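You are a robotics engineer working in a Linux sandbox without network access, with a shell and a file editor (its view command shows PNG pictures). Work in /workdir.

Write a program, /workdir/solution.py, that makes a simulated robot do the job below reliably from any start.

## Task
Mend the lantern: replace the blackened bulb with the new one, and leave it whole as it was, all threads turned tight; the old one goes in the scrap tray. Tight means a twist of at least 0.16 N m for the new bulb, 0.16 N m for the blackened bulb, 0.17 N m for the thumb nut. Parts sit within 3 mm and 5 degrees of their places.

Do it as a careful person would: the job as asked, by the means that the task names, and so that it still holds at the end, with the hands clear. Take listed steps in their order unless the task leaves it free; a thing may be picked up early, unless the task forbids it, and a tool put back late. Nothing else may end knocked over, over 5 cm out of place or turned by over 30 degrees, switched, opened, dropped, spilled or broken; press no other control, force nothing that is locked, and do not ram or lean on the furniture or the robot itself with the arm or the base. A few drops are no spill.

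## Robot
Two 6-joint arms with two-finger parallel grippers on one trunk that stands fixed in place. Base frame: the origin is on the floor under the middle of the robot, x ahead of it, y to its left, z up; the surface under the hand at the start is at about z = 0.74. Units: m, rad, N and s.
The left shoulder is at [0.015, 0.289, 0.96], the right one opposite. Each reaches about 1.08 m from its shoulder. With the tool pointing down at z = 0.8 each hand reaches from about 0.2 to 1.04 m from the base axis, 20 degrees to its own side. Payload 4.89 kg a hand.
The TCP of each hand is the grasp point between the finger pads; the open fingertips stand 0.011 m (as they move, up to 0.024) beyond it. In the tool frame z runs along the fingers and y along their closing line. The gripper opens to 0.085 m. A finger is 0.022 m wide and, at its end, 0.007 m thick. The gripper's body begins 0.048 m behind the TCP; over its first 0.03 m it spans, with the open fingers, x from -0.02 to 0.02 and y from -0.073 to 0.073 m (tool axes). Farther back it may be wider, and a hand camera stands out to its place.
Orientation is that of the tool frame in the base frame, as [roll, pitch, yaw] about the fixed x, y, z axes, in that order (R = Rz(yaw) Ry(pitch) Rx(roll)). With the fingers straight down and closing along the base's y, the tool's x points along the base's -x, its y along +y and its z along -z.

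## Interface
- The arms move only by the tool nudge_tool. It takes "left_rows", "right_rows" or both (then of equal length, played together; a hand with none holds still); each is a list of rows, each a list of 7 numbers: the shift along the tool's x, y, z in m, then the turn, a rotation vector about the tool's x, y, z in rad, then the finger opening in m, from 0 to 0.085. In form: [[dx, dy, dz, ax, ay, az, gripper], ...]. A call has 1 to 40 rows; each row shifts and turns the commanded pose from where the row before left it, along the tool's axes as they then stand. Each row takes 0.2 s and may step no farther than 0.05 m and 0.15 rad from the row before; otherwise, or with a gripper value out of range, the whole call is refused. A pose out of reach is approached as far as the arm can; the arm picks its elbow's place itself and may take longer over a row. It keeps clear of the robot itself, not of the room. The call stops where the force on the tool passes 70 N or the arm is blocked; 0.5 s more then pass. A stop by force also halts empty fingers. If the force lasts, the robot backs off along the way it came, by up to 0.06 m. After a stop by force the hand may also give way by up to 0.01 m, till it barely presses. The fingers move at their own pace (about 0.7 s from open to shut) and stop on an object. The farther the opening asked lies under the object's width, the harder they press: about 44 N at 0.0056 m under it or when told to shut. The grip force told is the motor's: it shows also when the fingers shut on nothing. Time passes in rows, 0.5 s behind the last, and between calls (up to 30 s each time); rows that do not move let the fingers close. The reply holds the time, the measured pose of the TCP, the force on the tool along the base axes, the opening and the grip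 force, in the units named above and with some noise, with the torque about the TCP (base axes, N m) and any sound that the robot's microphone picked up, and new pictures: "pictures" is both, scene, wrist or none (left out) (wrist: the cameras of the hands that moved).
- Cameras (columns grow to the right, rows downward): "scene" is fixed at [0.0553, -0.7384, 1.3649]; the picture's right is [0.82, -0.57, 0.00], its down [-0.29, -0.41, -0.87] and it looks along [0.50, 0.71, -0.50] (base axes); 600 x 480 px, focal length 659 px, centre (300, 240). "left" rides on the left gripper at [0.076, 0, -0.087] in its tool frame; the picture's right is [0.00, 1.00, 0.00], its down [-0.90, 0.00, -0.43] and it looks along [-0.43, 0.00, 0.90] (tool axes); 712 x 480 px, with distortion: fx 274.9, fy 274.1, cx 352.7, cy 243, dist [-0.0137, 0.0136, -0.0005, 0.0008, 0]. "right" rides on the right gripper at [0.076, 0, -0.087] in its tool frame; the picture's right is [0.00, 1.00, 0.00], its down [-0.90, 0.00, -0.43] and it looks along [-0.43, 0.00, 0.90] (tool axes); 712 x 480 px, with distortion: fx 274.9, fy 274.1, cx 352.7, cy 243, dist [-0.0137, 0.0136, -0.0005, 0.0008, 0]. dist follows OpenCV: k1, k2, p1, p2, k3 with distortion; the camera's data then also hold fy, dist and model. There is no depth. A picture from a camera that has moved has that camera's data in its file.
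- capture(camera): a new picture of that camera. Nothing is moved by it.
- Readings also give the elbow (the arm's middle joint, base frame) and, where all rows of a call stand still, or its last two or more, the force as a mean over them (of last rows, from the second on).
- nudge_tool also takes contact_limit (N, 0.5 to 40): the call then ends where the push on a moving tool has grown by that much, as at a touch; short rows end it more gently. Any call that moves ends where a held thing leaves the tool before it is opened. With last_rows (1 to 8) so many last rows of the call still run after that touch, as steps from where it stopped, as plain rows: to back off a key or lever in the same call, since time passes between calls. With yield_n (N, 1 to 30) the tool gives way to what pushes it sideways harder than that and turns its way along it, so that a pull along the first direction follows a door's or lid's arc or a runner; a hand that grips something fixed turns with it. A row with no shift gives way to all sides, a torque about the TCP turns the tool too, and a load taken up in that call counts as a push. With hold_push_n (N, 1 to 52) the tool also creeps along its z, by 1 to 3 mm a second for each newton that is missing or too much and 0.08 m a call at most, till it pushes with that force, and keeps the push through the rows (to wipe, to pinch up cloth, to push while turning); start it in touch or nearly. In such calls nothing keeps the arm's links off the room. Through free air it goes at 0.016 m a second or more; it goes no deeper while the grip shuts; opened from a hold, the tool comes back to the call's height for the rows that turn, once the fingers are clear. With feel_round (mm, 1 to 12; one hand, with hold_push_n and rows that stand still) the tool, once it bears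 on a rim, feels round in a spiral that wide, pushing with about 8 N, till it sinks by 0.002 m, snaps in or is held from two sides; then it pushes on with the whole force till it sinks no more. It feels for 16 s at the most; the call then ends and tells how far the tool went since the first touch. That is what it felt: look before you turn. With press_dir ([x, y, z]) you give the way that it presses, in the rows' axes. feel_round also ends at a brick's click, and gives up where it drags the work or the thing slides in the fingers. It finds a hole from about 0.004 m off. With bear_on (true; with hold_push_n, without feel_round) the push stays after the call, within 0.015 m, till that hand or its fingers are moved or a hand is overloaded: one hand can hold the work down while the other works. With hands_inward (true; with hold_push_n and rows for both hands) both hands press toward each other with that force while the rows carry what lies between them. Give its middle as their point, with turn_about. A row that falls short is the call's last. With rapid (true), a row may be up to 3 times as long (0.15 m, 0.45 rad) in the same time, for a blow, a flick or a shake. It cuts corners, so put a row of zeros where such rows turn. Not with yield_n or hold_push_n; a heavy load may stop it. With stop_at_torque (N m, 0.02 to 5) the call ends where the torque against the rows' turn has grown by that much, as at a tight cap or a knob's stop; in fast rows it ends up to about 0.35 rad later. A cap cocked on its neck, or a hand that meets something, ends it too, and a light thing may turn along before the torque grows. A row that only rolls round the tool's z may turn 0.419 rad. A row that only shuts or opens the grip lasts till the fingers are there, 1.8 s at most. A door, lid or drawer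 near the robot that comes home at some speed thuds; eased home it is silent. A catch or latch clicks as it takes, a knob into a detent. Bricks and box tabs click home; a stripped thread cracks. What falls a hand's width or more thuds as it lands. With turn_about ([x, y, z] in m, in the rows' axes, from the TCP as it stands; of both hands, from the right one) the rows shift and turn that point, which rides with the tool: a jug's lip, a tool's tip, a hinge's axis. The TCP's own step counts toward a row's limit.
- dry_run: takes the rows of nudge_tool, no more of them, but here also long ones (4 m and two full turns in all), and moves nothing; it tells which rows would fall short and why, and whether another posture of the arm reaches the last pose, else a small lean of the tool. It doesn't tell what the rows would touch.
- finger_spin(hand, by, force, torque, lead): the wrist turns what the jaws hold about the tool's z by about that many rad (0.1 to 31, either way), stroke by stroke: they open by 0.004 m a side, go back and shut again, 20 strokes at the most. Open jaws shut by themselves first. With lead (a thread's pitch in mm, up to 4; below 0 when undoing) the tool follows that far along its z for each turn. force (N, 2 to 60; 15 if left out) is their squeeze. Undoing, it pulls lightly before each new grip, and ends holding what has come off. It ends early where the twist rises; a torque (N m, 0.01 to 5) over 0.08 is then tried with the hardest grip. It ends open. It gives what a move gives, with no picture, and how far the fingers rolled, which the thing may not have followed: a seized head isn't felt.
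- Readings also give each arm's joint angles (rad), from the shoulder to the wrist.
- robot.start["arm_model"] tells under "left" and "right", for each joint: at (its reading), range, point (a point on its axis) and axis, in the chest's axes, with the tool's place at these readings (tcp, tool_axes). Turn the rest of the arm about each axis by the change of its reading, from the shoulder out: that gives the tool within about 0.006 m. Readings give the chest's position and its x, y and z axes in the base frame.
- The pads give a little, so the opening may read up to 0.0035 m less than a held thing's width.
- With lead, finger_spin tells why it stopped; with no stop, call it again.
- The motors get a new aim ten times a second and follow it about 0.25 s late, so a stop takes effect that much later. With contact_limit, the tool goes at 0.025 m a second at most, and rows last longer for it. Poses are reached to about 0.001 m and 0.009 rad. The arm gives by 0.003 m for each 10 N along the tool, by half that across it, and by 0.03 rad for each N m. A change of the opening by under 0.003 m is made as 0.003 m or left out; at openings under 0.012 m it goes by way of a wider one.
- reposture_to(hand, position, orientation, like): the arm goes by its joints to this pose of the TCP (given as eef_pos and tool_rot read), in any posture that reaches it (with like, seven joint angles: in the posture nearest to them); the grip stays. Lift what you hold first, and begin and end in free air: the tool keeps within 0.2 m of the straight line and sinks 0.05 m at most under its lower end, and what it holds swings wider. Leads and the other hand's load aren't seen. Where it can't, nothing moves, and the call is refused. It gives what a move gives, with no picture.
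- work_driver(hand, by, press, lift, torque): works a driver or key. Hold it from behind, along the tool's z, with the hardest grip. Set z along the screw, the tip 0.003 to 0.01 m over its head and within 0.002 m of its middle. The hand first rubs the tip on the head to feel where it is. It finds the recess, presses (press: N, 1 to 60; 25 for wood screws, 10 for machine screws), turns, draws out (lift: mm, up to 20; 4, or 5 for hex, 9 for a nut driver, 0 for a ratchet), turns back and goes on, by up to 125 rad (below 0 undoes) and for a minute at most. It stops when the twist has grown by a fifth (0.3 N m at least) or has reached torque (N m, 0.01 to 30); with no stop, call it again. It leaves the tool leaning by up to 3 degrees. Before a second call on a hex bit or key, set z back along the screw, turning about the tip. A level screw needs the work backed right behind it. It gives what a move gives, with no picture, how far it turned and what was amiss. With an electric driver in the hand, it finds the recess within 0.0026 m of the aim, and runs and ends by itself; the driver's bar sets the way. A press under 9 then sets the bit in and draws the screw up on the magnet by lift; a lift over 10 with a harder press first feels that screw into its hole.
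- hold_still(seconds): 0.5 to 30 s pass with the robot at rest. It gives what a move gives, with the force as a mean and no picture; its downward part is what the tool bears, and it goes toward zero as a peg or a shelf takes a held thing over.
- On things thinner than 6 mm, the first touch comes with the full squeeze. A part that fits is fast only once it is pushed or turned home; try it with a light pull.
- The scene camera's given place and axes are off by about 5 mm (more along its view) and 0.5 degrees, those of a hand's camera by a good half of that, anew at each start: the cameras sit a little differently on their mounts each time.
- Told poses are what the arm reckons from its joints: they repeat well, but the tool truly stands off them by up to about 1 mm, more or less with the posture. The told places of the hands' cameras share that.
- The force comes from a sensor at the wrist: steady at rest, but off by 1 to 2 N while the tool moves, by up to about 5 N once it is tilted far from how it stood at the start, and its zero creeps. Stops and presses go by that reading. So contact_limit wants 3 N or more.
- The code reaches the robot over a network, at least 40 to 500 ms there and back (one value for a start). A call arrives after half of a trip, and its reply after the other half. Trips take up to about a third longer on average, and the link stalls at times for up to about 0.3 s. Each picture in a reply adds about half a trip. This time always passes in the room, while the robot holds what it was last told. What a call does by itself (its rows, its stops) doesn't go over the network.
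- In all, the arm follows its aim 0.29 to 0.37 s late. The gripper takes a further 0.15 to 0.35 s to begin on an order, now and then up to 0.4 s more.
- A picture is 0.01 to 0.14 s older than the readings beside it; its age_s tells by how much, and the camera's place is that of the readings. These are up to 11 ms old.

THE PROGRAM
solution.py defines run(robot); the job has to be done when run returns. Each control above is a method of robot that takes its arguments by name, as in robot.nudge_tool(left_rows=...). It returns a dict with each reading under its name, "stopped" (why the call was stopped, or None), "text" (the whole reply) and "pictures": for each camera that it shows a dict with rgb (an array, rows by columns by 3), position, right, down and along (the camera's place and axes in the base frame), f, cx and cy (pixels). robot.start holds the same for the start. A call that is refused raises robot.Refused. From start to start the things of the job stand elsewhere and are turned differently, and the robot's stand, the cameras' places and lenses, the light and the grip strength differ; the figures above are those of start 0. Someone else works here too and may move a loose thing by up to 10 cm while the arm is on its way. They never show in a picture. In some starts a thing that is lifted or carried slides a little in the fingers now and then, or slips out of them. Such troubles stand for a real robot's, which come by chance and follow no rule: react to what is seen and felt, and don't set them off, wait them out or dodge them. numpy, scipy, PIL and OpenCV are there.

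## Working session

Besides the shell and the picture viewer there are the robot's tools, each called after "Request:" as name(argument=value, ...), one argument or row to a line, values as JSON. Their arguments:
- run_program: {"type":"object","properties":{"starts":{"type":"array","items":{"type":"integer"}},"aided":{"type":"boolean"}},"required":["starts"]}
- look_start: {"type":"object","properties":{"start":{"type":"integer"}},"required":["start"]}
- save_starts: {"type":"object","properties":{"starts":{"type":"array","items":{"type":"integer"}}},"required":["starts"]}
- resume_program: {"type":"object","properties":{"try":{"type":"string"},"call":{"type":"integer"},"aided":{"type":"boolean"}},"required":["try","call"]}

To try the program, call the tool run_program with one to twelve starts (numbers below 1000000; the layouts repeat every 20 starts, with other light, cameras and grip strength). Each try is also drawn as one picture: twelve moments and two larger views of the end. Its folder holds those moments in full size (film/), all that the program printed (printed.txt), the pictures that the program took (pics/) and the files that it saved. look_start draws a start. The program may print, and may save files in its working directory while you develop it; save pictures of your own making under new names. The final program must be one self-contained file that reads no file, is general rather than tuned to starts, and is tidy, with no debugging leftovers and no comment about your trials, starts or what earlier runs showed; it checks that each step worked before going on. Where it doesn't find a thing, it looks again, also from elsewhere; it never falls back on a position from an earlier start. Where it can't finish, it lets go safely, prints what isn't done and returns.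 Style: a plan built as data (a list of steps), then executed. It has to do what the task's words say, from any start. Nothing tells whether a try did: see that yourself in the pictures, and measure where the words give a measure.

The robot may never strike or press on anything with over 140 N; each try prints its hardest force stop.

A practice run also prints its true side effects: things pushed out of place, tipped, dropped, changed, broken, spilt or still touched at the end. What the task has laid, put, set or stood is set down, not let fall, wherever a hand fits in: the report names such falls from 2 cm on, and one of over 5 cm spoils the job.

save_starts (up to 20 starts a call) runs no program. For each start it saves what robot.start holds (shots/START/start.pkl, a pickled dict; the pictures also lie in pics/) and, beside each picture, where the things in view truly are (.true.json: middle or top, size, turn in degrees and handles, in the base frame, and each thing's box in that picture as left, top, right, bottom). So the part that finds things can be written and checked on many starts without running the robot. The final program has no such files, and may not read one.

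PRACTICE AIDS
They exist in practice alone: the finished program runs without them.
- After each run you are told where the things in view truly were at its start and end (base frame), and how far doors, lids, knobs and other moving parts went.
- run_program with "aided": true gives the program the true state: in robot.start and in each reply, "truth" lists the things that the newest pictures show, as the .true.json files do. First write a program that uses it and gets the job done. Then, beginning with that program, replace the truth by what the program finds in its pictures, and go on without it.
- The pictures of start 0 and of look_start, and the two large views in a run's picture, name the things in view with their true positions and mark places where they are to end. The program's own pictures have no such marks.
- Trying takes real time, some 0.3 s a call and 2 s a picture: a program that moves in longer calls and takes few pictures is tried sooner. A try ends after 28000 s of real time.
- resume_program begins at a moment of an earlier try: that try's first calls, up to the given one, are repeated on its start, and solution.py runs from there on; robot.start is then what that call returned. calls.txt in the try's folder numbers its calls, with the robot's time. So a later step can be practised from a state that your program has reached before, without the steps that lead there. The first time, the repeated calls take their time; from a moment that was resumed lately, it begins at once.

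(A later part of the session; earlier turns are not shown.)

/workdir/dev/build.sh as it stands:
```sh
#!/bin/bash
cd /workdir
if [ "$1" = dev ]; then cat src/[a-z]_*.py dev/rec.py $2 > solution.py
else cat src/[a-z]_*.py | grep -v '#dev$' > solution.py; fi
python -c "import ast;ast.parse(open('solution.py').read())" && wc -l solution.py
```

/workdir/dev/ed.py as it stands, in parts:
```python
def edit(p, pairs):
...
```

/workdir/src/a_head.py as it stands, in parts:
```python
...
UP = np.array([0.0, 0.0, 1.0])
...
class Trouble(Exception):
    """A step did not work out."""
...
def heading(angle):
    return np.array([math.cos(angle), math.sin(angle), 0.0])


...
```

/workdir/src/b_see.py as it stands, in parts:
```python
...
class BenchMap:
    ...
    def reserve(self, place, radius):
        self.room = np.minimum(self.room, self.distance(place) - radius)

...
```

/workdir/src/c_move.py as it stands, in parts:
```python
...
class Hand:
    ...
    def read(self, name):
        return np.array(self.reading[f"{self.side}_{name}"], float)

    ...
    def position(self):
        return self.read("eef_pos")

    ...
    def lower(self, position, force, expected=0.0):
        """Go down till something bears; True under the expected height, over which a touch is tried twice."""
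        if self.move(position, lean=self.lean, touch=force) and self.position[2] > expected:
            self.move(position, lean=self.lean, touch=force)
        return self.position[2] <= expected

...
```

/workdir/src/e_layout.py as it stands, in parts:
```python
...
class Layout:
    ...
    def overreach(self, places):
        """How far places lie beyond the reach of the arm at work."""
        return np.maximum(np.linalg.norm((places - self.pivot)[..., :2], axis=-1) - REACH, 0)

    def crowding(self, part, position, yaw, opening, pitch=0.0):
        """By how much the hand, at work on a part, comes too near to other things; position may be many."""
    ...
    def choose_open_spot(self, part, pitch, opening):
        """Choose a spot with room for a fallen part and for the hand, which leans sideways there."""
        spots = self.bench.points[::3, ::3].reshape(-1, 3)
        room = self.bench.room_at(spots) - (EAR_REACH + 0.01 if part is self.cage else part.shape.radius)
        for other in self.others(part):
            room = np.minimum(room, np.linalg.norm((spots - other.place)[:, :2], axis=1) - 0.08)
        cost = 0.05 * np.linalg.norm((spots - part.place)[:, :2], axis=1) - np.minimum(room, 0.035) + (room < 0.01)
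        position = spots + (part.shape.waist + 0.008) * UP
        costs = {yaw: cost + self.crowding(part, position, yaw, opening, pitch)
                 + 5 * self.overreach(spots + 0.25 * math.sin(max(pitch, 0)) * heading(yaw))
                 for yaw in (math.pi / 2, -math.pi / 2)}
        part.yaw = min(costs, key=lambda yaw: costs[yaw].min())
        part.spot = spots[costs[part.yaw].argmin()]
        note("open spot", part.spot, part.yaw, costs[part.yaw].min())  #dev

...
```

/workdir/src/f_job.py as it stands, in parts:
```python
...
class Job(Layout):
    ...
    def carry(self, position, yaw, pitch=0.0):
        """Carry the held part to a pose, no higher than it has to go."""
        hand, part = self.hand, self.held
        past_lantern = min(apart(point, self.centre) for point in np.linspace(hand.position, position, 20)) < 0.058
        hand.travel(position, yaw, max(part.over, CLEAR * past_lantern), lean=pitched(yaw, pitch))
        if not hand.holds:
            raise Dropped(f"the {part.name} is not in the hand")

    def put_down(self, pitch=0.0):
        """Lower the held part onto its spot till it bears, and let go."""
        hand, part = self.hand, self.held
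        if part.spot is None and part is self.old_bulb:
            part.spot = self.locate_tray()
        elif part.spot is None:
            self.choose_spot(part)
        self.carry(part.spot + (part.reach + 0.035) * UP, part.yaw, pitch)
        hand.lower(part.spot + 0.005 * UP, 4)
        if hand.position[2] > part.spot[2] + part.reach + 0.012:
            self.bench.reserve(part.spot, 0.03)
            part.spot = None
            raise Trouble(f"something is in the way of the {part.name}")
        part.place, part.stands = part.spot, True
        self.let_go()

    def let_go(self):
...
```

```bash
cd /workdir; cat src/b_see.py
```

```text
# ---------------------------------------------------------------- seeing

def bench_colour(rgb):
    """The commonest warm, bright colour in the part of a survey that shows the front of the bench."""
    height, width = rgb.shape[:2]
    middle = rgb[height // 5:height // 2, width // 4:width * 3 // 4]
    pixels = cv2.blur(middle.astype(np.float32), (5, 5))[::3, ::3].reshape(-1, 3) + 1
    tint = np.log(pixels[:, [0, 2]] / pixels[:, [1]])
    warmth = tint[:, 0] - tint[:, 1]
    weights = np.clip((warmth - 0.08) / 0.1, 0, 1) * (warmth < 0.45) * (tint[:, 0] > -0.03) * pixels[:, 1] ** 2
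    counts, r, b = np.histogram2d(*tint.T, bins=100, range=[[-0.5, 0.5], [-0.5, 0.5]], weights=weights + 1e-6)
    i, j = np.unravel_index(ndimage.gaussian_filter(counts, 1.5).argmax(), counts.shape)
    near = np.hypot(tint[:, 0] - r[i] - 0.005, tint[:, 1] - b[j] - 0.005) < 0.035
    return np.average(pixels, axis=0, weights=near * weights + 1e-6)


class Camera:
    """A hand camera: its told seat on the tool, the error of that seat, and the bench's colour in it."""

    def __init__(self, picture, tool_position, tool_axes):
        self.seat = (picture["position"] - tool_position) @ tool_axes
        self.axes = np.array([picture[axis] for axis in ("right", "down", "along")]) @ tool_axes
        self.error = np.zeros(6)
        self.bench_colour = None


class View:
    """A picture, with the geometry to go between its pixels and the room."""

    def __init__(self, picture, camera, tool_position, tool_axes):
        self.picture, self.camera = picture, camera
        self.tool_position, self.tool_axes = tool_position, tool_axes
        if camera.bench_colour is None:
            camera.bench_colour = bench_colour(picture["rgb"])
        self.rgb = (picture["rgb"] / camera.bench_colour).astype(np.float32)
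        self._shades = {}

    def pose(self, error=None):
        """The camera's place, and its axes as rows."""
        error = self.camera.error if error is None else error
        axes = Rotation.from_rotvec(error[3:]).as_matrix() @ self.camera.axes @ self.tool_axes.T
        return self.tool_position + self.tool_axes @ (self.camera.seat + error[:3]), axes

    @property
    def eye(self):
        return self.pose()[0]

    def project(self, points, error=None):
        eye, axes = self.pose(error)
        local = (np.asarray(points) - eye) @ axes.T
        depth = np.maximum(local[..., 2], 1e-3)
        x, y = np.clip(local[..., 0] / depth, -2, 2), np.clip(local[..., 1] / depth, -2, 2)
        k1, k2, p1, p2, k3 = self.picture.get("dist", np.zeros(5))
        rr = x * x + y * y
        gain = 1 + rr * (k1 + rr * (k2 + rr * k3))
        u = x * gain + 2 * p1 * x * y + p2 * (rr + 2 * x * x)
        v = y * gain + p1 * (rr + 2 * y * y) + 2 * p2 * x * y
        f = self.picture["f"]
        return np.stack([f * u + self.picture["cx"], self.picture.get("fy", f) * v + self.picture["cy"]], -1)

    def shows(self, point, radius):
        """Whether a level disc lies wholly in the picture."""
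        pixels = self.project(grid(point, radius, radius))
        return bool(((pixels > 2) & (pixels < np.array(self.rgb.shape[1::-1]) - 3)).all())

    def slide(self, point, z):
        """Where the line of sight through a point passes the height z."""
        eye = self.eye
        return eye + (point - eye) * (z - eye[2]) / (point[..., 2:] - eye[2])

    def colour(self, name):
        """How well each pixel fits a named colour, from 0 to 1."""
        if name not in self._shades:
            red, green, blue = cv2.split(cv2.GaussianBlur(self.rgb, (0, 0), 0.9) + 0.01)
            fit = self.glare() if name == "brass" else 0 * green
            for r, b, r_spread, b_spread, least in COLOURS[name]:
                off = ((np.log(red / green) - r) / r_spread) ** 2 + ((np.log(blue / green) - b) / b_spread) ** 2
                fit = np.maximum(fit, np.clip(1.5 - off, 0, 1) * np.clip(4 * green / least - 3, 0, 1))
            self._shades[name] = fit * np.clip((0.62 - green) / 0.15, 0, 1) if name == "dark" else fit
        return self._shades[name]

    def bare_bench(self):
        return np.maximum(self.colour("bench"), self.colour("tape"))

    def mix(self, name):
        mixed = self.rgb @ np.array(MIXES[name], np.float32)
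        return np.maximum(mixed, self.glare()) if name == "brass" else mixed

    def glare(self):
        """Where a lamp's mirror image has washed out the colour, as it does on brass."""
        brightest = min(255.0, 1.55 * float(self.camera.bench_colour[:2].mean()))
        return np.clip((self.picture["rgb"][..., :2].mean(2, dtype=np.float32) / brightest - 0.86) / 0.09, 0, 1)

    def sample(self, image, points):
        """The image's values where a two-dimensional array of points shows; zero out of view."""
        pixels = self.project(points).astype(np.float32)
        return cv2.remap(image.astype(np.float32), pixels[..., 0], pixels[..., 1], cv2.INTER_LINEAR)


def grid(centre, half, step):
    """A level square of points."""
    ticks = np.arange(-half, half + step / 2, step)
    x, y = np.meshgrid(ticks, ticks, indexing="ij")
    return np.stack([x, y, 0 * x], -1) + centre


def ring_mean(image, inner, outer):
    """The mean over a ring round each cell; radii in cells."""
    ticks = np.arange(-math.ceil(outer), math.ceil(outer) + 1)
    distance = np.hypot(*np.meshgrid(ticks, ticks))
    kernel = ((distance >= inner) & (distance <= outer)).astype(np.float32)
    return cv2.filter2D(image, -1, kernel / kernel.sum(), borderType=cv2.BORDER_CONSTANT)


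def triangulate(views, points):
    """The point nearest to the lines of sight through points found in several views."""
    rays = [(point - view.eye) / np.linalg.norm(point - view.eye) for view, point in zip(views, points)]
    flatten = [np.eye(3) - np.outer(ray, ray) for ray in rays]
    return np.linalg.solve(sum(flatten), sum(matrix @ view.eye for matrix, view in zip(flatten, views)))


def find_discs(view, colour, radius, centre, half, least=0.5):
    """Round patches of a colour and size on the level of centre, as (score, point), best first."""
    step = radius / 8
    points = grid(centre, half + 2 * radius, step)
    patch = view.sample(view.colour(colour), points)
    score = ring_mean(patch, 2.5, 7) - ring_mean(patch, 11, 15)
    score = cv2.GaussianBlur(score, (0, 0), 1.0)
    peaks = (score == ndimage.maximum_filter(score, 13)) & (score > least)
    found = [(float(s), p) for s, p in zip(score[peaks], points[peaks]) if apart(p, centre) < half * 1.42]
    return sorted(found, key=lambda item: -item[0])


def fit_rim(view, colour, centre, radius, depth=0.0, axes=None, use=None, sign=1, reach=0.004):
    """Fit a circle to a coloured thing's outline and return its middle, radius and the share that fits.

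    The circle lies level, or along the two given axes. With a depth it is the top of a cylinder
    whose side wall shows too. use(directions) picks the parts of the rim to go by; sign -1 fits a hole.
    """
    axes = np.eye(3)[:2] if axes is None else np.asarray(axes)
    normal = np.cross(axes[0], axes[1])
    angles = np.linspace(0, 2 * math.pi, 72, endpoint=False)
    flat = np.stack([np.cos(angles), np.sin(angles)], 1)
    if use is not None:
        flat = flat[use(flat @ axes)]
    outward, eye = flat @ axes, view.eye
    design = np.column_stack([flat, np.ones(len(flat))])
    fine = view.mix(colour)
    coarse = view.colour(colour) if colour in COLOURS else fine
    centre, share = np.array(centre, float), 0.0
    pixel = max(0.0005, np.linalg.norm(centre - eye) / view.picture["f"])
    passes = (coarse, reach), (coarse, max(reach / 2, 2 * pixel)), (fine, 2.2 * pixel), (fine, 1.8 * pixel)
    for image, span in passes:
        rim = centre + radius * outward
        if depth:
            lower = rim - depth * normal - eye
            lower = eye + lower * ((centre - eye) @ normal) / (lower @ normal)[:, None]
            rim = np.where((((lower - rim) * outward).sum(1) > 0)[:, None], lower, rim)
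        steps = np.linspace(-span - 2 * pixel, span + 2 * pixel, 81)
        pitch = steps[1] - steps[0]
        profiles = view.sample(image, rim[:, None] + steps[None, :, None] * outward[:, None])
        fall = -sign * ndimage.gaussian_filter1d(profiles, 0.7 * pixel / pitch, axis=1, order=1, mode="nearest")
        fall[:, abs(steps) > span] = 0
        offsets, strength = steps[fall.argmax(1)], fall.max(1)
        valid = (strength > 0.25 * np.percentile(strength, 75)) & (abs(offsets) < span - pitch)
        weights, shift = valid.astype(float), np.zeros(3)
        for tolerance in np.geomspace(2 * span, max(1.2 * pixel, span / 3), 6):
            weighted = design.T * weights
            shift = np.linalg.solve(weighted @ design + np.diag([0.1, 0.1, 0.5]), weighted @ offsets)
            weights = valid * np.clip(1 - ((offsets - design @ shift) / tolerance) ** 2, 0, 1) ** 2
        centre, radius, share = centre + shift[:2] @ axes, radius + shift[2], float(np.mean(weights > 0.2))
    return centre, radius, share


def find_nut(view, guess, half=0.012):
    """The middle of the top of the nut nearest to a guess, or None."""
    found = find_discs(view, "brass", NUT_RADIUS, guess, half)
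    for _, point in sorted(found, key=lambda item: apart(item[1], guess)):
        sight = point - view.eye
        point = point + at(sight, 0) * NUT_HEAD / 2 / abs(sight[2])
        top, radius, share = fit_rim(view, "brass", point, NUT_RADIUS, depth=NUT_HEAD)
        if share > 0.5 and abs(radius - NUT_RADIUS) < 0.0015 and view.shows(top, radius):
            return top
    return None


def darkest_mouth(view, guess, half):
    """The point near a guess that looks most like the dark mouth of a nut's bore, and how clearly."""
    points = grid(guess, half + NUT_RADIUS, 0.0004)
    light = view.sample(view.mix("light"), points)
    face = ring_mean(light, 11, 20)
    uneven = np.sqrt(np.maximum(ring_mean(light ** 2, 11, 20) - face ** 2, 0))
    score = (face - ring_mean(light, 0, 7) - uneven) / (face + 0.05)
    score[np.linalg.norm(points - guess, axis=-1) > half] = -1
    return points.reshape(-1, 3)[score.argmax()], score.max()


def find_bore(view, guess, half=0.006):
    """The middle of a loose nut's top, told by the mouth of its bore, or None."""
    mouth, contrast = darkest_mouth(view, guess, half)
    mouth, radius, share = fit_rim(view, "light", mouth, NUT_BORE, sign=-1, reach=0.0012)
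    return mouth if contrast > 0.12 and share > 0.6 and abs(radius - NUT_BORE) < 0.0007 else None


def find_knob(view, guess, half=0.012):
    """The middle of the top of the cage's knob, seen from nearly straight above, or None."""
    for _, point in find_discs(view, "red", KNOB_RADIUS, guess, half, least=0.4):
        top, radius, share = fit_rim(view, "red", point, KNOB_RADIUS, depth=0.012)
        if share > 0.4 and abs(radius - KNOB_RADIUS) < 0.002:
            return top
    return None


def find_lantern(view, centre, half):
    """The two nuts of the whole lantern, the left one first, or None.

    Only the real lantern has brass discs of this size and spacing, red ears between them and a knob
    at the right height; the printed ones on the leaflet do not fit.
    """
    discs = find_discs(view, "brass", NUT_RADIUS, at(centre, NUT_TOP), half, least=0.45)[:12]
    best, best_score = None, 0.0
    for score_a, a in discs:
        for score_b, b in discs:
            if a[1] <= b[1] or abs(apart(a, b) - 2 * EAR_REACH) > 0.007:
                continue
            middle = (a + b) / 2
            knob = view.sample(view.colour("red"), grid(at(middle, KNOB_TOP - 0.003), 0.005, 0.001)).mean()
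            flanks = [grid(at(middle + (nut - middle) * 1.55, BENCH), 0.03, 0.003) for nut in (a, b)]
            on_bench = max(view.sample(view.colour("bench"), flank).mean() for flank in flanks)
            score = score_a * score_b * knob * min(1.0, 4 * on_bench)
            if score > max(best_score, 0.15):
                best, best_score = [a, b], score
    return best


def calibrate(camera, sightings, points):
    """Find the mount's error and the true places of fixed points from their pixels in many views.

    sightings are (view, name, pixel); points maps each name to a first guess at its known height.
    Returns the better points and the typical misfit in pixels.
    """
    names = list(points)
    first = np.array([points[name] for name in names])

    def misfit(values):
        error, shifts = values[:6], values[6:].reshape(-1, 3)
        pixels = [view.project(first[names.index(name)] + shifts[names.index(name)], error) - pixel
                  for view, name, pixel in sightings]
        return np.concatenate([np.ravel(pixels) / 0.3, error[:3] / 0.004, error[3:] / 0.008, shifts[:, 2] / 0.0003])

    start = np.concatenate([camera.error, np.zeros(3 * len(names))])
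    result = least_squares(misfit, start, loss="soft_l1", f_scale=1.5, x_scale=0.001)
    camera.error = result.x[:6]
    better = {name: at(point, points[name][2]) for name, point in zip(names, first + result.x[6:].reshape(-1, 3))}
    return better, 0.3 * float(np.sqrt(np.mean(result.fun[:2 * len(sightings)] ** 2)))


def find_ear_holes(view, middle, z, half):
    """The two holes of the cage's ears near a place, or None."""
    step = 0.0005
    points = grid(at(middle, z), EAR_REACH + half + 0.01, step)
    patch = view.sample(view.mix("red"), points)
    ring = ring_mean(patch, 9, 13)
    score = (ring - ring_mean(patch, 0, 6)) / (abs(ring) + 0.03)
    score *= ring_mean(view.sample(view.colour("red"), points), 10, 13) > 0.75
    peaks = (score == ndimage.maximum_filter(score, 15)) & (score > 0.35)
    holes = sorted(zip(score[peaks], points[peaks]), key=lambda item: -item[0])[:40]
    pairs = [(score_a + score_b, a, b) for i, (score_a, a) in enumerate(holes) for score_b, b in holes[:i]
             if abs(apart(a, b) - 2 * EAR_REACH) < 0.008 and apart((a + b) / 2, middle) < half]
    if not pairs:
        return None
    _, a, b = max(pairs, key=lambda item: item[0])
    return [fit_rim(view, "red", hole, 0.0031, sign=-1, reach=0.0016)[0] for hole in (a, b)]


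def fit_globe(view, colour, guess):
    """The middle of a bulb's globe, its distance taken from its apparent size, or None."""
    sight = (guess - view.eye) / np.linalg.norm(guess - view.eye)
    sideways = np.cross(sight, view.pose()[1][1])
    sideways /= np.linalg.norm(sideways)
    neck = sight * sight[2] - UP
    centre, radius, share = fit_rim(view, colour, guess, GLOBE_RADIUS, axes=[sideways, np.cross(sight, sideways)],
                                    use=lambda outward: outward @ neck < 0.4, reach=0.007)
    if share < 0.4 or abs(radius - GLOBE_RADIUS) > 0.005:
        return None
    ray = centre - view.eye
    return view.eye + ray * GLOBE_RADIUS / radius * math.hypot(1, radius / np.linalg.norm(ray))


def trace_held_globe(view, guess):
    """The middle of a globe between the fingers, by those arcs of its outline that the pads do not shade."""
    red, green, blue = cv2.split(np.log(cv2.GaussianBlur(view.rgb, (0, 0), 0.9) + 0.05))
    image = np.dstack([green, 5 * (blue - red)])
    angles = np.radians(np.concatenate([np.arange(26, 58, 2), np.arange(124, 156, 2), np.arange(222, 320, 3)]))
    best = np.array(guess, float)
    for span in (0.01, 0.0012):
        ticks = np.linspace(-span, span, 41)
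        centres = best + np.stack(np.meshgrid(ticks, 0.0, ticks), -1).reshape(-1, 3) @ view.tool_axes.T
        rays = centres - view.eye
        distance = np.linalg.norm(rays, axis=1, keepdims=True)
        sideways = np.cross(rays, view.pose()[1][1])
        sideways /= np.linalg.norm(sideways, axis=1, keepdims=True)
        upward = np.cross(rays / distance, sideways)
        outward = sideways[:, None] * np.cos(angles)[:, None] + upward[:, None] * np.sin(angles)[:, None]
        radius = (GLOBE_RADIUS / np.sqrt(1 - (GLOBE_RADIUS / distance) ** 2))[..., None]
        inside, outside = (view.sample(image, centres[:, None] + outward * (radius + gap)) for gap in (-0.0006, 0.0006))
        best = centres[np.sqrt(np.linalg.norm(inside - outside, axis=-1)).mean(1).argmax()]
    return best


def find_tray(view, guess, half):
    """The middle of the yellow tray's floor, or None."""
    step = 0.002
    points = grid(at(guess, TRAY_RIM), half + 0.1, step)
    yellow = ndimage.binary_closing(view.sample(view.colour("yellow"), points) > 0.4, iterations=2)
    labels, count = ndimage.label(ndimage.binary_opening(ndimage.binary_fill_holes(yellow), iterations=2))
    if not count:
        return None
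    cells = np.argwhere(labels == 1 + np.bincount(labels.ravel())[1:].argmax())
    middle, sides, _ = cv2.minAreaRect(cells.astype(np.float32))
    note("tray", sorted(round(side * step, 3) for side in sides))  #dev
    if min(sides) * step < 0.07:
        return None
    return at(points[0, 0] + at(middle, 0) * step, TRAY_FLOOR)


@dataclass
class Pose:
    """How a part lies: its waist, the height that it rests on, its tilt, and the heading that its top leans to."""
    waist: np.ndarray
    floor: float
    tilt: float
    heading: float
    free: bool = False  # whether it has bare bench all round it


def rings_of(shape, tilt, turn=0.0):
    """Rings of points round a tilted part, from its waist."""
    angles = np.linspace(0, 2 * math.pi, 24, endpoint=False)
    rings = [np.stack([radius * np.cos(angles), radius * np.sin(angles), 0 * angles + height - shape.waist], 1)
             for height, radius in shape.outline]
    return np.array(rings) @ Rotation.from_euler("yz", [tilt, turn]).as_matrix().T


def silhouette(view, rings, middle, step, half):
    """What a part hides of the level of middle, on a grid of 2 * half + 1 cells a side."""
    cells = ((view.slide(rings, middle[2]) - middle)[..., 1::-1] / step + half) * 3 + 1
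    image = np.zeros((6 * half + 3, 6 * half + 3), np.float32)
    for pair in zip(cells, cells[1:]):
        cv2.fillConvexPoly(image, cv2.convexHull(np.rint(np.concatenate(pair)).astype(np.int32)), 1.0)
    return cv2.resize(image, (2 * half + 1, 2 * half + 1), interpolation=cv2.INTER_AREA)


def fit_pose(views, shape, guess, floor, turns=72):
    """The resting pose near a guess whose silhouettes fit best, and for each view how well, from 0 to 1."""
    size = shape.outline[-1][0] / 2 + shape.radius
    step, half, reach = size / 32, 40, 24
    poses = [(math.radians(tilt), turn) for tilt in shape.rests
             for turn in np.linspace(-math.pi, math.pi, turns if tilt % 180 else 1, endpoint=False)]
    middle = at(guess, floor + shape.radius)
    for _ in range(2):
        points = grid(middle, (half + reach) * step, step)
        patches = [view.sample(view.colour(shape.colour), points) for view in views]
        patches = [np.maximum(patch, ndimage.binary_fill_holes(ndimage.binary_closing(patch > 0.4)))
                   for patch in patches]
        trials = []
        for tilt, turn in poses:
            rings = rings_of(shape, tilt, turn)
            waist = at(middle, floor - rings[..., 2].min())
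            shades = [silhouette(view, waist + rings, middle, step, half) for view in views]
            gain = sum(cv2.matchTemplate(2 * patch - 1, shade, cv2.TM_CCORR) for patch, shade in zip(patches, shades))
            cell = np.array(np.unravel_index(gain.argmax(), gain.shape))
            trials.append((gain.max(), Pose(waist + at(cell - reach, 0) * step, floor, tilt, turn), shades, cell))
        _, pose, shades, (i, j) = max(trials, key=lambda trial: trial[0])
        middle = pose.waist
    fits = []
    for patch, shade in zip(patches, shades):
        patch = patch[i:i + 2 * half + 1, j:j + 2 * half + 1]
        border = ndimage.binary_dilation(shade > 0, iterations=6) & (shade == 0)
        fits.append((patch * shade).sum() / shade.sum() - patch[border].mean())
    return pose, np.array(fits)


def find_part(view, shape, guess, half, avoid=()):
    """The waist of the part nearest to a guess, leaving aside what hides the points to avoid, or None."""
    middle = at(guess, BENCH + shape.radius)
    discs = find_discs(view, shape.colour, shape.radius * 1.1, middle, half, least=0.2)[:12]
    for _, point in sorted(discs, key=lambda item: apart(item[1], guess)):
        pose, fits = fit_pose([view], shape, point, BENCH, turns=12)
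        if fits[0] > 0.65 and all(apart(pose.waist, view.slide(other, pose.waist[2])) > 0.02 for other in avoid):
            return pose.waist
    return None


def read_pose(views, shape, guess):
    """How a part lies, from views all round it, the first from straight above; None where they disagree."""
    around = views[0].sample(views[0].colour("yellow"), grid(at(guess, TRAY_FLOOR), 2 * shape.radius, 0.002))
    floors = (TRAY_FLOOR,) if around.mean() > 0.4 else (BENCH, HOLDER_TOP) if shape is NUT else (BENCH,)
    pose, fits = max((fit_pose(views, shape, guess, floor) for floor in floors), key=lambda fit: fit[1].sum())
    clear = [view for view, fit in zip(views, fits) if fit > 0.85 * np.median(fits)]
    if len(clear) < 3:
        return None
    pose, fits = fit_pose(clear, shape, pose.waist, pose.floor)
    note("pose", pose.waist * 1000, pose.floor, round(math.degrees(pose.tilt)), round(math.degrees(pose.heading)), fits)  #dev
    if fits.min() < 0.6:
        return None
    if shape is NUT and pose.tilt < 1:
        pose = read_lean(views[0], pose.waist, pose.floor)
    pose.free = lies_free(views[0], shape, pose.waist)
    return pose


def read_lean(view, guess, floor):
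    """The pose of a nut that looks upright from above: where it leans on its rim, its bore is off the middle."""
    top = fit_rim(view, "brass", at(guess, floor + NUT_HEIGHT), NUT_RADIUS, depth=NUT_HEAD)[0]
    off = darkest_mouth(view, top, 0.0048)[0] - top
    note("bore off", off * 1000)  #dev
    tilt = math.radians(NUT.rests[1]) if np.linalg.norm(off) > 0.0016 else 0.0
    return Pose(at(top, floor + NUT.waist), floor, tilt, math.atan2(off[1], off[0]))


def lies_free(view, shape, place):
    """Whether there is bare bench all round a standing part that is seen from above."""
    inner = 1.4 * shape.radius
    points = grid(at(place, BENCH), inner + 0.014, 0.001)
    out = np.linalg.norm((points - place)[..., :2], axis=-1)
    share = np.mean(view.sample(view.bare_bench(), points)[(out > inner) & (out < inner + 0.014)] > 0.3)
    note("free", share)  #dev
    return share > (0.7 if shape is CAGE else 0.9)


class BenchMap:
    """How far each place of the bench is from anything that is not bare bench."""
    STEP, HALF = 0.004, 0.32

    def __init__(self, view, centre):
        self.points = grid(at(centre, BENCH), self.HALF, self.STEP)
        bare = view.sample(view.bare_bench(), self.points) > 0.3
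        taken = ndimage.binary_opening(~bare, np.ones((2, 2)))
        self.room = ndimage.distance_transform_edt(np.pad(~taken, 1))[1:-1, 1:-1] * self.STEP

    def distance(self, place):
        return np.linalg.norm(self.points[..., :2] - np.asarray(place)[:2], axis=-1)

    def reserve(self, place, radius):
        self.room = np.minimum(self.room, self.distance(place) - radius)

    def room_at(self, places):
        cells = np.moveaxis(np.atleast_2d(places) - self.points[0, 0], -1, 0)[:2] / self.STEP
        return ndimage.map_coordinates(self.room, cells, order=1)
```

```bash
cd /workdir; cat dev/ed.py; cat > /tmp/e1.py <<'EOF'
exec(open('/workdir/dev/ed.py').read())
edit('src/e_layout.py', [
(('''        costs = {yaw: cost + self.crowding''', '''        part.yaw = min(costs'''),
'''        costs = {}
        for yaw in np.radians([90, -90, 60, -60]):
            wrists = spots + 0.25 * math.sin(max(pitch, 0)) * heading(yaw)
            folded = np.maximum((self.pivot - wrists) @ heading(yaw), 0)
            costs[yaw] = cost + self.crowding(part, position, yaw, opening, pitch) + folded + 5 * self.overreach(wrists)
'''),
('''        """Choose a spot with room for a fallen part and for the hand, which leans sideways there."""
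''','''        """Choose a spot with room for a fallen part and for the hand, which leans sideways there.

        A lean toward the arm's pivot would fold the forearm down onto the bench.
        """
'''),
])
edit('src/f_job.py', [
(('''        self.carry(part.spot + (part.reach + 0.035)''', '''        part.place, part.stands = part.spot, True'''),
'''        try:
            self.carry(part.spot + (part.reach + 0.035) * UP, part.yaw, pitch)
            if not hand.lower(part.spot + 0.005 * UP, 4, part.spot[2] + part.reach + 0.012):
                raise Trouble(f"something is in the way of the {part.name}")
        except Trouble:
            self.bench.reserve(part.spot, 0.03)
            part.spot = None
            raise
'''),
])
EOF
python /tmp/e1.py; sed -n '/def choose_open_spot/,/def choose_grip/p' src/e_layout.py; sed -n '/def put_down/,/def let_go/p' src/f_job.py
```

```text
def edit(p, pairs):
    s=open(p).read()
    for a,b in pairs:
        if isinstance(a,tuple):
            assert s.count(a[0])==1,(p,a[0],s.count(a[0]))
            i=s.index(a[0]); j=s.index(a[1],i); s=s[:i]+b+s[j:]
        else:
            assert s.count(a)==1,(p,a,s.count(a))
            s=s.replace(a,b)
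    open(p,'w').write(s)
    def choose_open_spot(self, part, pitch, opening):
        """Choose a spot with room for a fallen part and for the hand, which leans sideways there.

        A lean toward the arm's pivot would fold the forearm down onto the bench.
        """
        spots = self.bench.points[::3, ::3].reshape(-1, 3)
        room = self.bench.room_at(spots) - (EAR_REACH + 0.01 if part is self.cage else part.shape.radius)
        for other in self.others(part):
            room = np.minimum(room, np.linalg.norm((spots - other.place)[:, :2], axis=1) - 0.08)
        cost = 0.05 * np.linalg.norm((spots - part.place)[:, :2], axis=1) - np.minimum(room, 0.035) + (room < 0.01)
        position = spots + (part.shape.waist + 0.008) * UP
        costs = {}
        for yaw in np.radians([90, -90, 60, -60]):
            wrists = spots + 0.25 * math.sin(max(pitch, 0)) * heading(yaw)
            folded = np.maximum((self.pivot - wrists) @ heading(yaw), 0)
            costs[yaw] = cost + self.crowding(part, position, yaw, opening, pitch) + folded + 5 * self.overreach(wrists)
        part.yaw = min(costs, key=lambda yaw: costs[yaw].min())
        part.spot = spots[costs[part.yaw].argmin()]
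        note("open spot", part.spot, part.yaw, costs[part.yaw].min())  #dev

    def choose_grip(self, part, pose, to_turn):
    def put_down(self, pitch=0.0):
        """Lower the held part onto its spot till it bears, and let go."""
        hand, part = self.hand, self.held
        if part.spot is None and part is self.old_bulb:
            part.spot = self.locate_tray()
        elif part.spot is None:
            self.choose_spot(part)
        try:
            self.carry(part.spot + (part.reach + 0.035) * UP, part.yaw, pitch)
            if not hand.lower(part.spot + 0.005 * UP, 4, part.spot[2] + part.reach + 0.012):
                raise Trouble(f"something is in the way of the {part.name}")
        except Trouble:
            self.bench.reserve(part.spot, 0.03)
            part.spot = None
            raise
        part.place, part.stands = part.spot, True
        self.let_go()

    def let_go(self):
```

```bash
cd /workdir; cat > /tmp/e1.py <<'EOF'
exec(open('/workdir/dev/ed.py').read())
edit('src/f_job.py', [
('''            if not hand.lower(part.spot + 0.005 * UP, 4, part.spot[2] + part.reach + 0.012):
''','''            hand.lower(part.spot + 0.005 * UP, 4)
            if hand.position[2] > part.spot[2] + part.reach + 0.012:
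'''),
])
EOF
python /tmp/e1.py; sed -i "s/for step in (Step('old'.*/for step in (Step('cage', Job.locate, (job.cage,), 3), Step('nut0', Job.locate, (job.nuts[0],), 3), Step('nut1', Job.locate, (job.nuts[1],), 3)):/" dev/x3.py; tail -8 dev/x3.py; dev/build.sh dev dev/x3.py; cat dev/show.sh; ls runs
```

```text
        part.place = at(P[key], BENCH); part.over = max(part.over, CLEAR)
    job.socket.rise = job.studs[0].rise = job.studs[1].rise = None
    job.bench = BenchMap(job.survey(), job.centre)
    for step in (Step('cage', Job.locate, (job.cage,), 3), Step('nut0', Job.locate, (job.nuts[0],), 3), Step('nut1', Job.locate, (job.nuts[1],), 3)):
        job.bench = BenchMap(job.survey(), job.centre)
        print(step.what, attempt(robot, job, step))
    job.survey()
_run = _exp
1597 solution.py
#!/bin/bash
# show.sh RUN [from-pattern] [to-pattern]: notes and changes of the truth only
awk "/${2:-.}/,/${3:-^ZZZ}/" /workdir/runs/$1/log.txt | grep -v '^# tighten\|^# bore\|^# tray\|^# socket' | sed -e 's/ F[-0-9.,]* M[-0-9.,]*//' -e 's/the force on the tool changed by as much/touch/' -e 's/ nud / /' -e 's/np.float64//g' -e 's/\(\.[0-9][0-9][0-9]\)[0-9]*/\1/g' -e 's/SLIP\[[^]]*\]->\[[^]]*\],/SL/' | grep '^#\|[CNOn](\|STOP' | tr -s ' ' | cut -c1-${W:-140}
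002_start0
003_start0
004_start0
005_start1
005_start12
005_start14
005_start15
005_start17
005_start18
005_start2
005_start3
005_start4
005_start5
005_start7
005_start8
006_start0
006_start12
006_start19
006_start8
007_start12
007_start8
008_start20
008_start21
008_start22
008_start23
008_start24
008_start25
008_start26
008_start27
008_start28
008_start29
008_start30
008_start31
009_start20
009_start21
010_start21
010_start22
010_start23
010_start24
011_start23
011_start24
012_start44
012_start45
012_start46
012_start47
013_start44
013_start45
013_start48
013_start49
013_start50
013_start51
014_start21
014_start23
014_start48
015_start60
015_start62
015_start63
015_start66
015_start67
015_start72
015_start73
015_start74
015_start75
015_start76
015_start77
015_start78
016_start21
017_start21
018_start23
```

Request:
resume_program(
  try="014_start23",
  call=309,
  aided=true,
)

```text
start 23: the program ran to its end; ended at 948 s after 177 calls; force stops 0; side effects: cl burnt was dropped, not set down; picture: runs/019_start23/film.png
truly, at the start (base frame, m): caged glass middle [0.613, -0.06, 0.824], turned -90.0 degrees; new bulb middle [0.479, 0.027, 0.781], turned -80.0 degrees; thumb nut middle [0.613, 0.002, 0.782], turned -90.0 degrees; thumb nut middle [0.613, -0.122, 0.782], turned -90.0 degrees; blackened bulb middle [0.613, -0.06, 0.807], turned -90.0 degrees; scrap tray top [0.578, -0.23, 0.744], turned 90.0 degrees; socket lid middle [0.722, 0.245, 0.794], turned to -0.0 degrees (shut 0.0, open 115.0); brown mailer right inner wall middle [0.543, 0.267, 0.741], turned to 0.0 degrees (shut 90.0, open 0.0); brown mailer right wall top middle [0.543, 0.304, 0.741], turned to 0.0 degrees (shut 90.0, open 0.0); bulb holder middle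 [0.484, -0.002, 0.75], turned -80.0 degrees; scrap tray middle [0.578, -0.23, 0.757], turned -90.0 degrees; green sample socket middle [0.718, 0.245, 0.768], turned -90.0 degrees; brown mailer right outer wall middle [0.543, 0.342, 0.741], turned to -0.0 degrees (shut 90.0, open 0.0); brown mailer right front ear middle [0.456, 0.356, 0.741], turned to -0.0 degrees (shut 90.0, open 0.0); green bus bar middle [0.638, -0.355, 0.747], turned 0.0 degrees; brown mailer right back ear middle [0.63, 0.356, 0.741], turned to 0.0 degrees (shut 90.0, open 0.0)
truly, at the end (base frame, m): caged glass middle [0.702, 0.064, 0.794], turned 140.0 degrees; new bulb middle [0.467, -0.083, 0.777], turned -175.0 degrees; thumb nut middle [0.437, 0.099, 0.747], turned 128.0 degrees; thumb nut middle [0.449, -0.243, 0.747], turned 20.0 degrees; blackened bulb middle [0.611, 0.137, 0.777], turned 80.0 degrees; scrap tray top [0.578, -0.23, 0.744], turned 90.0 degrees; bulb holder middle [0.484, -0.002, 0.75], turned -80.0 degrees; scrap tray middle [0.578, -0.23, 0.757], turned -90.0 degrees; brown mailer left front ear middle [0.456, 0.584, 0.741], turned to -0.0 degrees (shut 90.0, open 0.0); brown mailer left outer wall middle [0.543, 0.598, 0.741], turned to -0.0 degrees (shut 90.0, open 0.0); brown mailer left wall top middle [0.543, 0.636, 0.741], turned to 0.0 degrees (shut 90.0, open 0.0); brown mailer front wall middle [0.455, 0.47, 0.741], turned to 0.0 degrees (shut 90.0, open 0.0); brown mailer left inner wall middle [0.543, 0.673, 0.741], turned to 0.0 degrees (shut 90.0, open 0.0); brown mailer middle [0.543, 0.47, 0.741], turned -90.0 degrees; brown mailer left back ear middle [0.63, 0.584, 0.741], turned to 0.0 degrees (shut 90.0, open 0.0); brown mailer back wall middle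 [0.632, 0.47, 0.741], turned to -0.0 degrees (shut 90.0, open 0.0)
truly, parts that move: socket lid turns from 0 (shut) to 115 (open) degrees: -0 at the start, -0 to -0 on the way, -0 at the end; brown mailer right inner wall turns from 90 (shut) to 0 (open) degrees: 0 at the start, 0 to 0 on the way, 0 at the end; brown mailer right wall top turns from 90 (shut) to 0 (open) degrees: 0 at the start, 0 to 0 on the way, 0 at the end; brown mailer right outer wall turns from 90 (shut) to 0 (open) degrees: -0 at the start, -0 to -0 on the way, -0 at the end; brown mailer right front ear turns from 90 (shut) to 0 (open) degrees: -0 at the start, -0 to -0 on the way, -0 at the end; brown mailer right back ear turns from 90 (shut) to 0 (open) degrees: 0 at the start, 0 to 0 on the way, 0 at the end; brown mailer back wall turns from 90 (shut) to 0 (open) degrees: -0 at the start, -0 to -0 on the way, -0 at the end; brown mailer front wall turns from 90 (shut) to 0 (open) degrees: 0 at the start, 0 to 0 on the way, 0 at the end
cage True
nut0 True
nut1 True
```

```bash
cd /workdir; dev/show.sh 019_start23 | head -90
```

```text
1 t617 448.9,589.6,1120.0 y-0.00 w0.085 g0.0 C(467,109,774,-74,95) N(467,-83,777,-175,178) n(431,-82,747,39,0) n(470,-173,749,-92,36) O(611,
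# STEP cage
# pose [478.875 113.7 776.136] 0.74 95 -160 [0.920 0.890 0.872 0.773]
# free 0.581
# grip 0.029 Grip(position=array([0.477, 0.113, 0.779]), yaw=(0.349), pitch=(-0.349), turn=(1.396), opening=0.085)
20 t651 477.2,112.3,780.2 y0.35 w0.065 g40.3 C(467,109,774,-72,96)
21 t653 contact=12 477.7,112.7,809.7 y0.35 w0.065 g40.6 C(468,110,803,-72,96)
# open spot [ 0.725 -0.14 0.74 ] 1.570 0.055
22 t656 476.8,113.0,981.8 y0.35 w0.065 g40.7 C(467,110,975,-72,96)
23 t657 477.4,113.8,981.3 y0.35 w0.065 g40.6 C(466,110,979,-66,76)
24 t662 724.8,-140.9,981.1 y1.57 w0.065 g40.0 C(724,-153,979,4,75)
25 t664 724.9,-138.9,896.5 y1.58 w0.065 g40.1 C(725,-147,905,16,16)
26 t670 contact=4 725.7,-140.3,793.5 y1.58 w0.065 g40.1 STOP touch C(726,-148,803,16,16)
27 t671 contact=4 725.3,-140.1,793.3 y1.58 w0.065 g40.1 STOP touch C(725,-148,803,16,15)
28 t672 725.3,-140.1,793.5 y1.58 w0.083 g0.1 C(723,-134,794,20,0)
# pose [ 723.175 -134.425 782. ] 0.74 0 -180 [0.829 0.805 0.817 0.856]
# free 0.681
# knob [-0.18 0.214 -3.358]
51 t710 722.5,-134.5,857.7 y0.00 w0.022 g40.9 C(722,-135,794,20,0)
52 t712 contact=12 722.4,-134.6,887.3 y0.00 w0.022 g41.0 C(723,-134,823,19,0)
# open spot [0.701 0.064 0.74 ] 1.047 0.014
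53 t714 722.8,-134.3,980.3 y0.00 w0.022 g40.8 C(723,-134,917,19,0)
54 t717 701.5,64.4,980.1 y1.04 w0.022 g40.9 C(702,65,916,79,0)
55 t718 701.5,64.1,896.5 y1.05 w0.022 g40.9 C(702,65,833,80,1)
56 t721 contact=4 701.8,64.3,857.7 y1.05 w0.022 g41.0 STOP touch C(702,65,794,80,0)
57 t722 contact=4 701.8,64.3,857.7 y1.05 w0.022 g40.7 STOP touch
# pose [701.1 65.725 782. ] 0.74 0 -180 [0.768 0.826 0.864]
# free 0.677
# knob [ 1.097 -1.278 -2.979]
80 t759 701.9,64.0,858.4 y-0.00 w0.021 g40.8 C(702,64,794,80,0)
81 t761 contact=12 702.1,64.5,888.5 y-0.00 w0.021 g40.9 C(702,64,824,80,0)
# open spot [0.701 0.064 0.74 ] 1.047 0.004
82 t763 702.3,64.5,980.7 y-0.00 w0.021 g40.5 C(702,65,916,80,0)
83 t766 702.0,63.8,980.3 y1.04 w0.021 g41.3 C(702,64,916,139,0)
84 t768 700.9,64.4,896.6 y1.05 w0.021 g40.6 C(701,64,832,140,1)
85 t770 contact=4 701.8,63.9,858.7 y1.05 w0.021 g40.7 STOP touch C(702,64,794,140,1)
86 t772 contact=4 702.0,63.8,858.6 y1.05 w0.021 g41.1 STOP touch C(702,64,794,140,0)
# pose [701.1 64.9 782. ] 0.74 0 -180 [0.797 0.895 0.851 0.815 ]
# free 0.718
# stands cage [ 1.150 -0.916 2.5 ]
# STEP nut0
# pose [431.35 -82.243 749.75 ] 0.74 0 -180 [0.960 0.892 0.909 0.947]
# free 0.820
# grip 0.039 Grip(position=array([ 0.431, -0.082 , 0.768]), yaw=(0.0), pitch=-0.0, turn=0.0, opening=0.041)
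116 t826 431.0,-81.9,768.5 y0.01 w0.023 g40.7 n(431,-82,747,38,1)
117 t828 contact=12 431.1,-82.0,798.6 y0.01 w0.023 g41.2 n(431,-82,777,38,1)
# open spot [0.437 0.1 0.74 ] 1.570 -0.025
118 t830 431.0,-81.7,928.0 y0.01 w0.023 g40.9 n(431,-82,907,38,1)
119 t833 437.6,100.6,927.7 y1.57 w0.023 g40.6 n(437,101,907,128,1)
120 t836 437.6,99.5,802.3 y1.57 w0.023 g40.7 n(437,100,781,128,1)
121 t838 contact=4 437.4,99.6,768.5 y1.57 w0.023 g41.1 STOP touch n(437,100,747,128,0)
122 t839 contact=4 437.3,99.5,768.5 y1.57 w0.023 g40.4 STOP touch
123 t841 437.3,99.5,768.5 y1.57 w0.042 g0.0 n(437,99,747,128,0)
# pose [437.056 99.293 749.75 ] 0.74 0 -180 [0.961 0.934 0.906 0.937]
# free 1.0
# stands thumb nut [-0.240 -0.169 14. ]
# STEP nut1
# pose [ 468.237 -172.056 749.75 ] 0.74 0 -180 [0.949 0.907 0.912 0.873]
# free 1.0
# grip 0.024 Grip(position=array([ 0.465, -0.171, 0.768]), yaw=-0.321, pitch=-0.157, turn=0.628, opening=0.041)
153 t903 contact=12 464.1,-170.7,798.3 y-0.33 w0.023 g40.4 n(469,-173,779,-92,36)
# open spot [ 0.449 -0.236 0.74 ] 1.570 -0.031
154 t905 464.7,-170.0,928.3 y-0.33 w0.023 g40.5 n(470,-172,908,-92,36)
155 t906 464.8,-170.1,928.4 y-0.32 w0.023 g40.4 n(467,-171,908,-90,26) SLtilt36->26
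156 t910 450.2,-236.5,928.8 y1.57 w0.023 g40.5 n(450,-234,908,18,27)
157 t912 449.1,-236.2,801.4 y1.57 w0.023 g41.1 n(449,-243,782,20,1) SLtilt26->1
158 t915 contact=4 449.4,-236.3,766.4 y1.57 w0.023 g40.9 STOP touch n(449,-243,747,20,1)
159 t916 contact=4 449.3,-236.3,766.4 y1.57 w0.023 g41.1 STOP touch
160 t918 449.2,-236.3,766.4 y1.57 w0.042 g0.1 n(449,-243,747,20,0)
# pose [ 449.056 -243.306 749.75 ] 0.74 0 -180 [0.927 0.892 0.901 0.946]
# free 1.0
# stands thumb nut [-0.179 0.544 14. ]
```

```bash
cd /workdir; sed -i 's/return share > (0.7 if shape is CAGE else 0.9)/return share > (0.6 if shape is CAGE else 0.9)/' src/b_see.py; dev/build.sh dev; cat dev/sum.sh; cat dev/rec.py
```

```text
1570 solution.py
#!/bin/bash
for d in /workdir/runs/$1_start*; do echo "== ${d##*/}"
grep -o 'SLIP.*' $d/log.txt | tr '\n' ' '; grep -h '^# \(TROUBLE\|rim\)' $d/log.txt | cut -c1-110; grep -h 'heard\|sound' $d/log.txt | cut -c1-20,90-220 | head -3
awk '/^# tighten/{t=t" "$3} /^# tight /{print "tight",$3,":",substr(t,length(t)-24); t=""}' $d/log.txt | tr '\n' ';'; echo
[ -n "$2" ] && grep -h "^# \($2\)" $d/log.txt | cut -c3-60 | tr -s ' ' | tr '\n' ';' && echo
done

import pickle as _pickle, traceback as _tb
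_LOG = open('log.txt', 'w'); _SHOTS = []; _N = [0]
np.set_printoptions(precision=4, suppress=True, linewidth=250)
def note(*a):
    print('#', *[round(x, 4) if isinstance(x, float) else x for x in a], file=_LOG, flush=True)
_SHORT = {'caged glass': 'C', 'new bulb': 'N', 'blackened bulb': 'O', 'thumb nut': 'n', 'scrap tray': 'T', 'bulb holder': 'H'}
class _Rec:
    def __init__(s, robot):
        s._r = robot; s.start = robot.start; s.Refused = robot.Refused; s._last = {}; s._side = 'left'; s._o = None
    def __getattr__(s, name):
        f = getattr(s._r, name)
        def call(**k):
            r = f(**k)
            if name in ('dry_run', 'capture'):
                _N[0] += 1; return r
            _N[0] += 1
            s._side = side = 'left' if 'left_rows' in k else 'right' if 'right_rows' in k else s._side
            t = []; seen = {}
            for x in r.get('truth') or []:
                if x['name'] in _SHORT and 'centre' in x:
                    key = _SHORT[x['name']]; v = (*[round(c * 1000) for c in x['centre']], round(x['yaw']), x['tilt'])
                    seen.setdefault(key, set()).add(v)
                    if v not in s._last.get(key, ()): t.append(key + str(v).replace(' ', ''))
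            s._last.update(seen)
            if (r.get(side + '_grasp_force') or 0) > 15 and r.get('truth'):
                P = np.array(r[side + '_eef_pos']); A = Rotation.from_euler('xyz', r[side + '_tool_rot']).as_matrix()
                near = [(apart(x['centre'], P), x) for x in r['truth'] if x['name'] in _SHORT and 'centre' in x and _SHORT[x['name']] in 'CNOn' and abs(P[2] - x['centre'][2] - {'C': .067, 'n': .02}.get(_SHORT[x['name']], .022)) < .03]
                if near and min(n[0] for n in near) < 0.02:
                    x = min(near, key=lambda n: n[0])[1]; o = (np.array(x['centre']) - P) @ A * 1000
                    if s._o is not None and s._o[0] == x['name'] and (np.linalg.norm(o - s._o[1]) > 2.6 or abs(x['tilt'] - s._o[2]) > 3):
                        t.append('SLIP%s->%s,tilt%s->%s' % (s._o[1].round(1), o.round(1), s._o[2], x['tilt'])); s._o = None
                    if s._o is None or s._o[0] != x['name']: s._o = (x['name'], o, x['tilt'])
            elif (r.get(side + '_grasp_force') or 0) <= 15: s._o = None
            opt = ' '.join(f'{a[:7]}={b}' for a, b in k.items() if not a.endswith('_rows') and a != 'pictures')
            snd = [l for l in r['text'].split('\n') if 'sound' in l or 'heard' in l]
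            g = lambda n: r.get(side + '_' + n)
            p = g('eef_pos') or [0, 0, 0]
            j = lambda v: ','.join(str(x) for x in v or [])
            print(_N[0], f"t{r['time']:.0f}", name[:3], opt, j([round(x * 1000, 1) for x in p]), 'y%.2f' % wrap((g('tool_rot') or [0, 0, 0])[2] - math.pi), 'F' + j(g('force')), 'M' + j(g('moment')), 'w%s' % g('grip_width'), 'g%s' % g('grasp_force'),
                  ('STOP ' + r['stopped'].split('hand): ')[-1][:40]) if r.get('stopped') else '', *snd, *t, file=_LOG, flush=True)
            if r.get('pictures'):
                _SHOTS.append((_N[0], {a: b for a, b in r.items() if a != 'pictures'}, {c: {a: b for a, b in v.items() if a != 'rgb'} for c, v in r['pictures'].items()}))
            return r
        return call
_run = run
def run(robot):
    try: _run(_Rec(robot))
    except Exception:
        print(_tb.format_exc()[-200:]); note(_tb.format_exc())
    _pickle.dump(_SHOTS, open('log.pkl', 'wb'))
```

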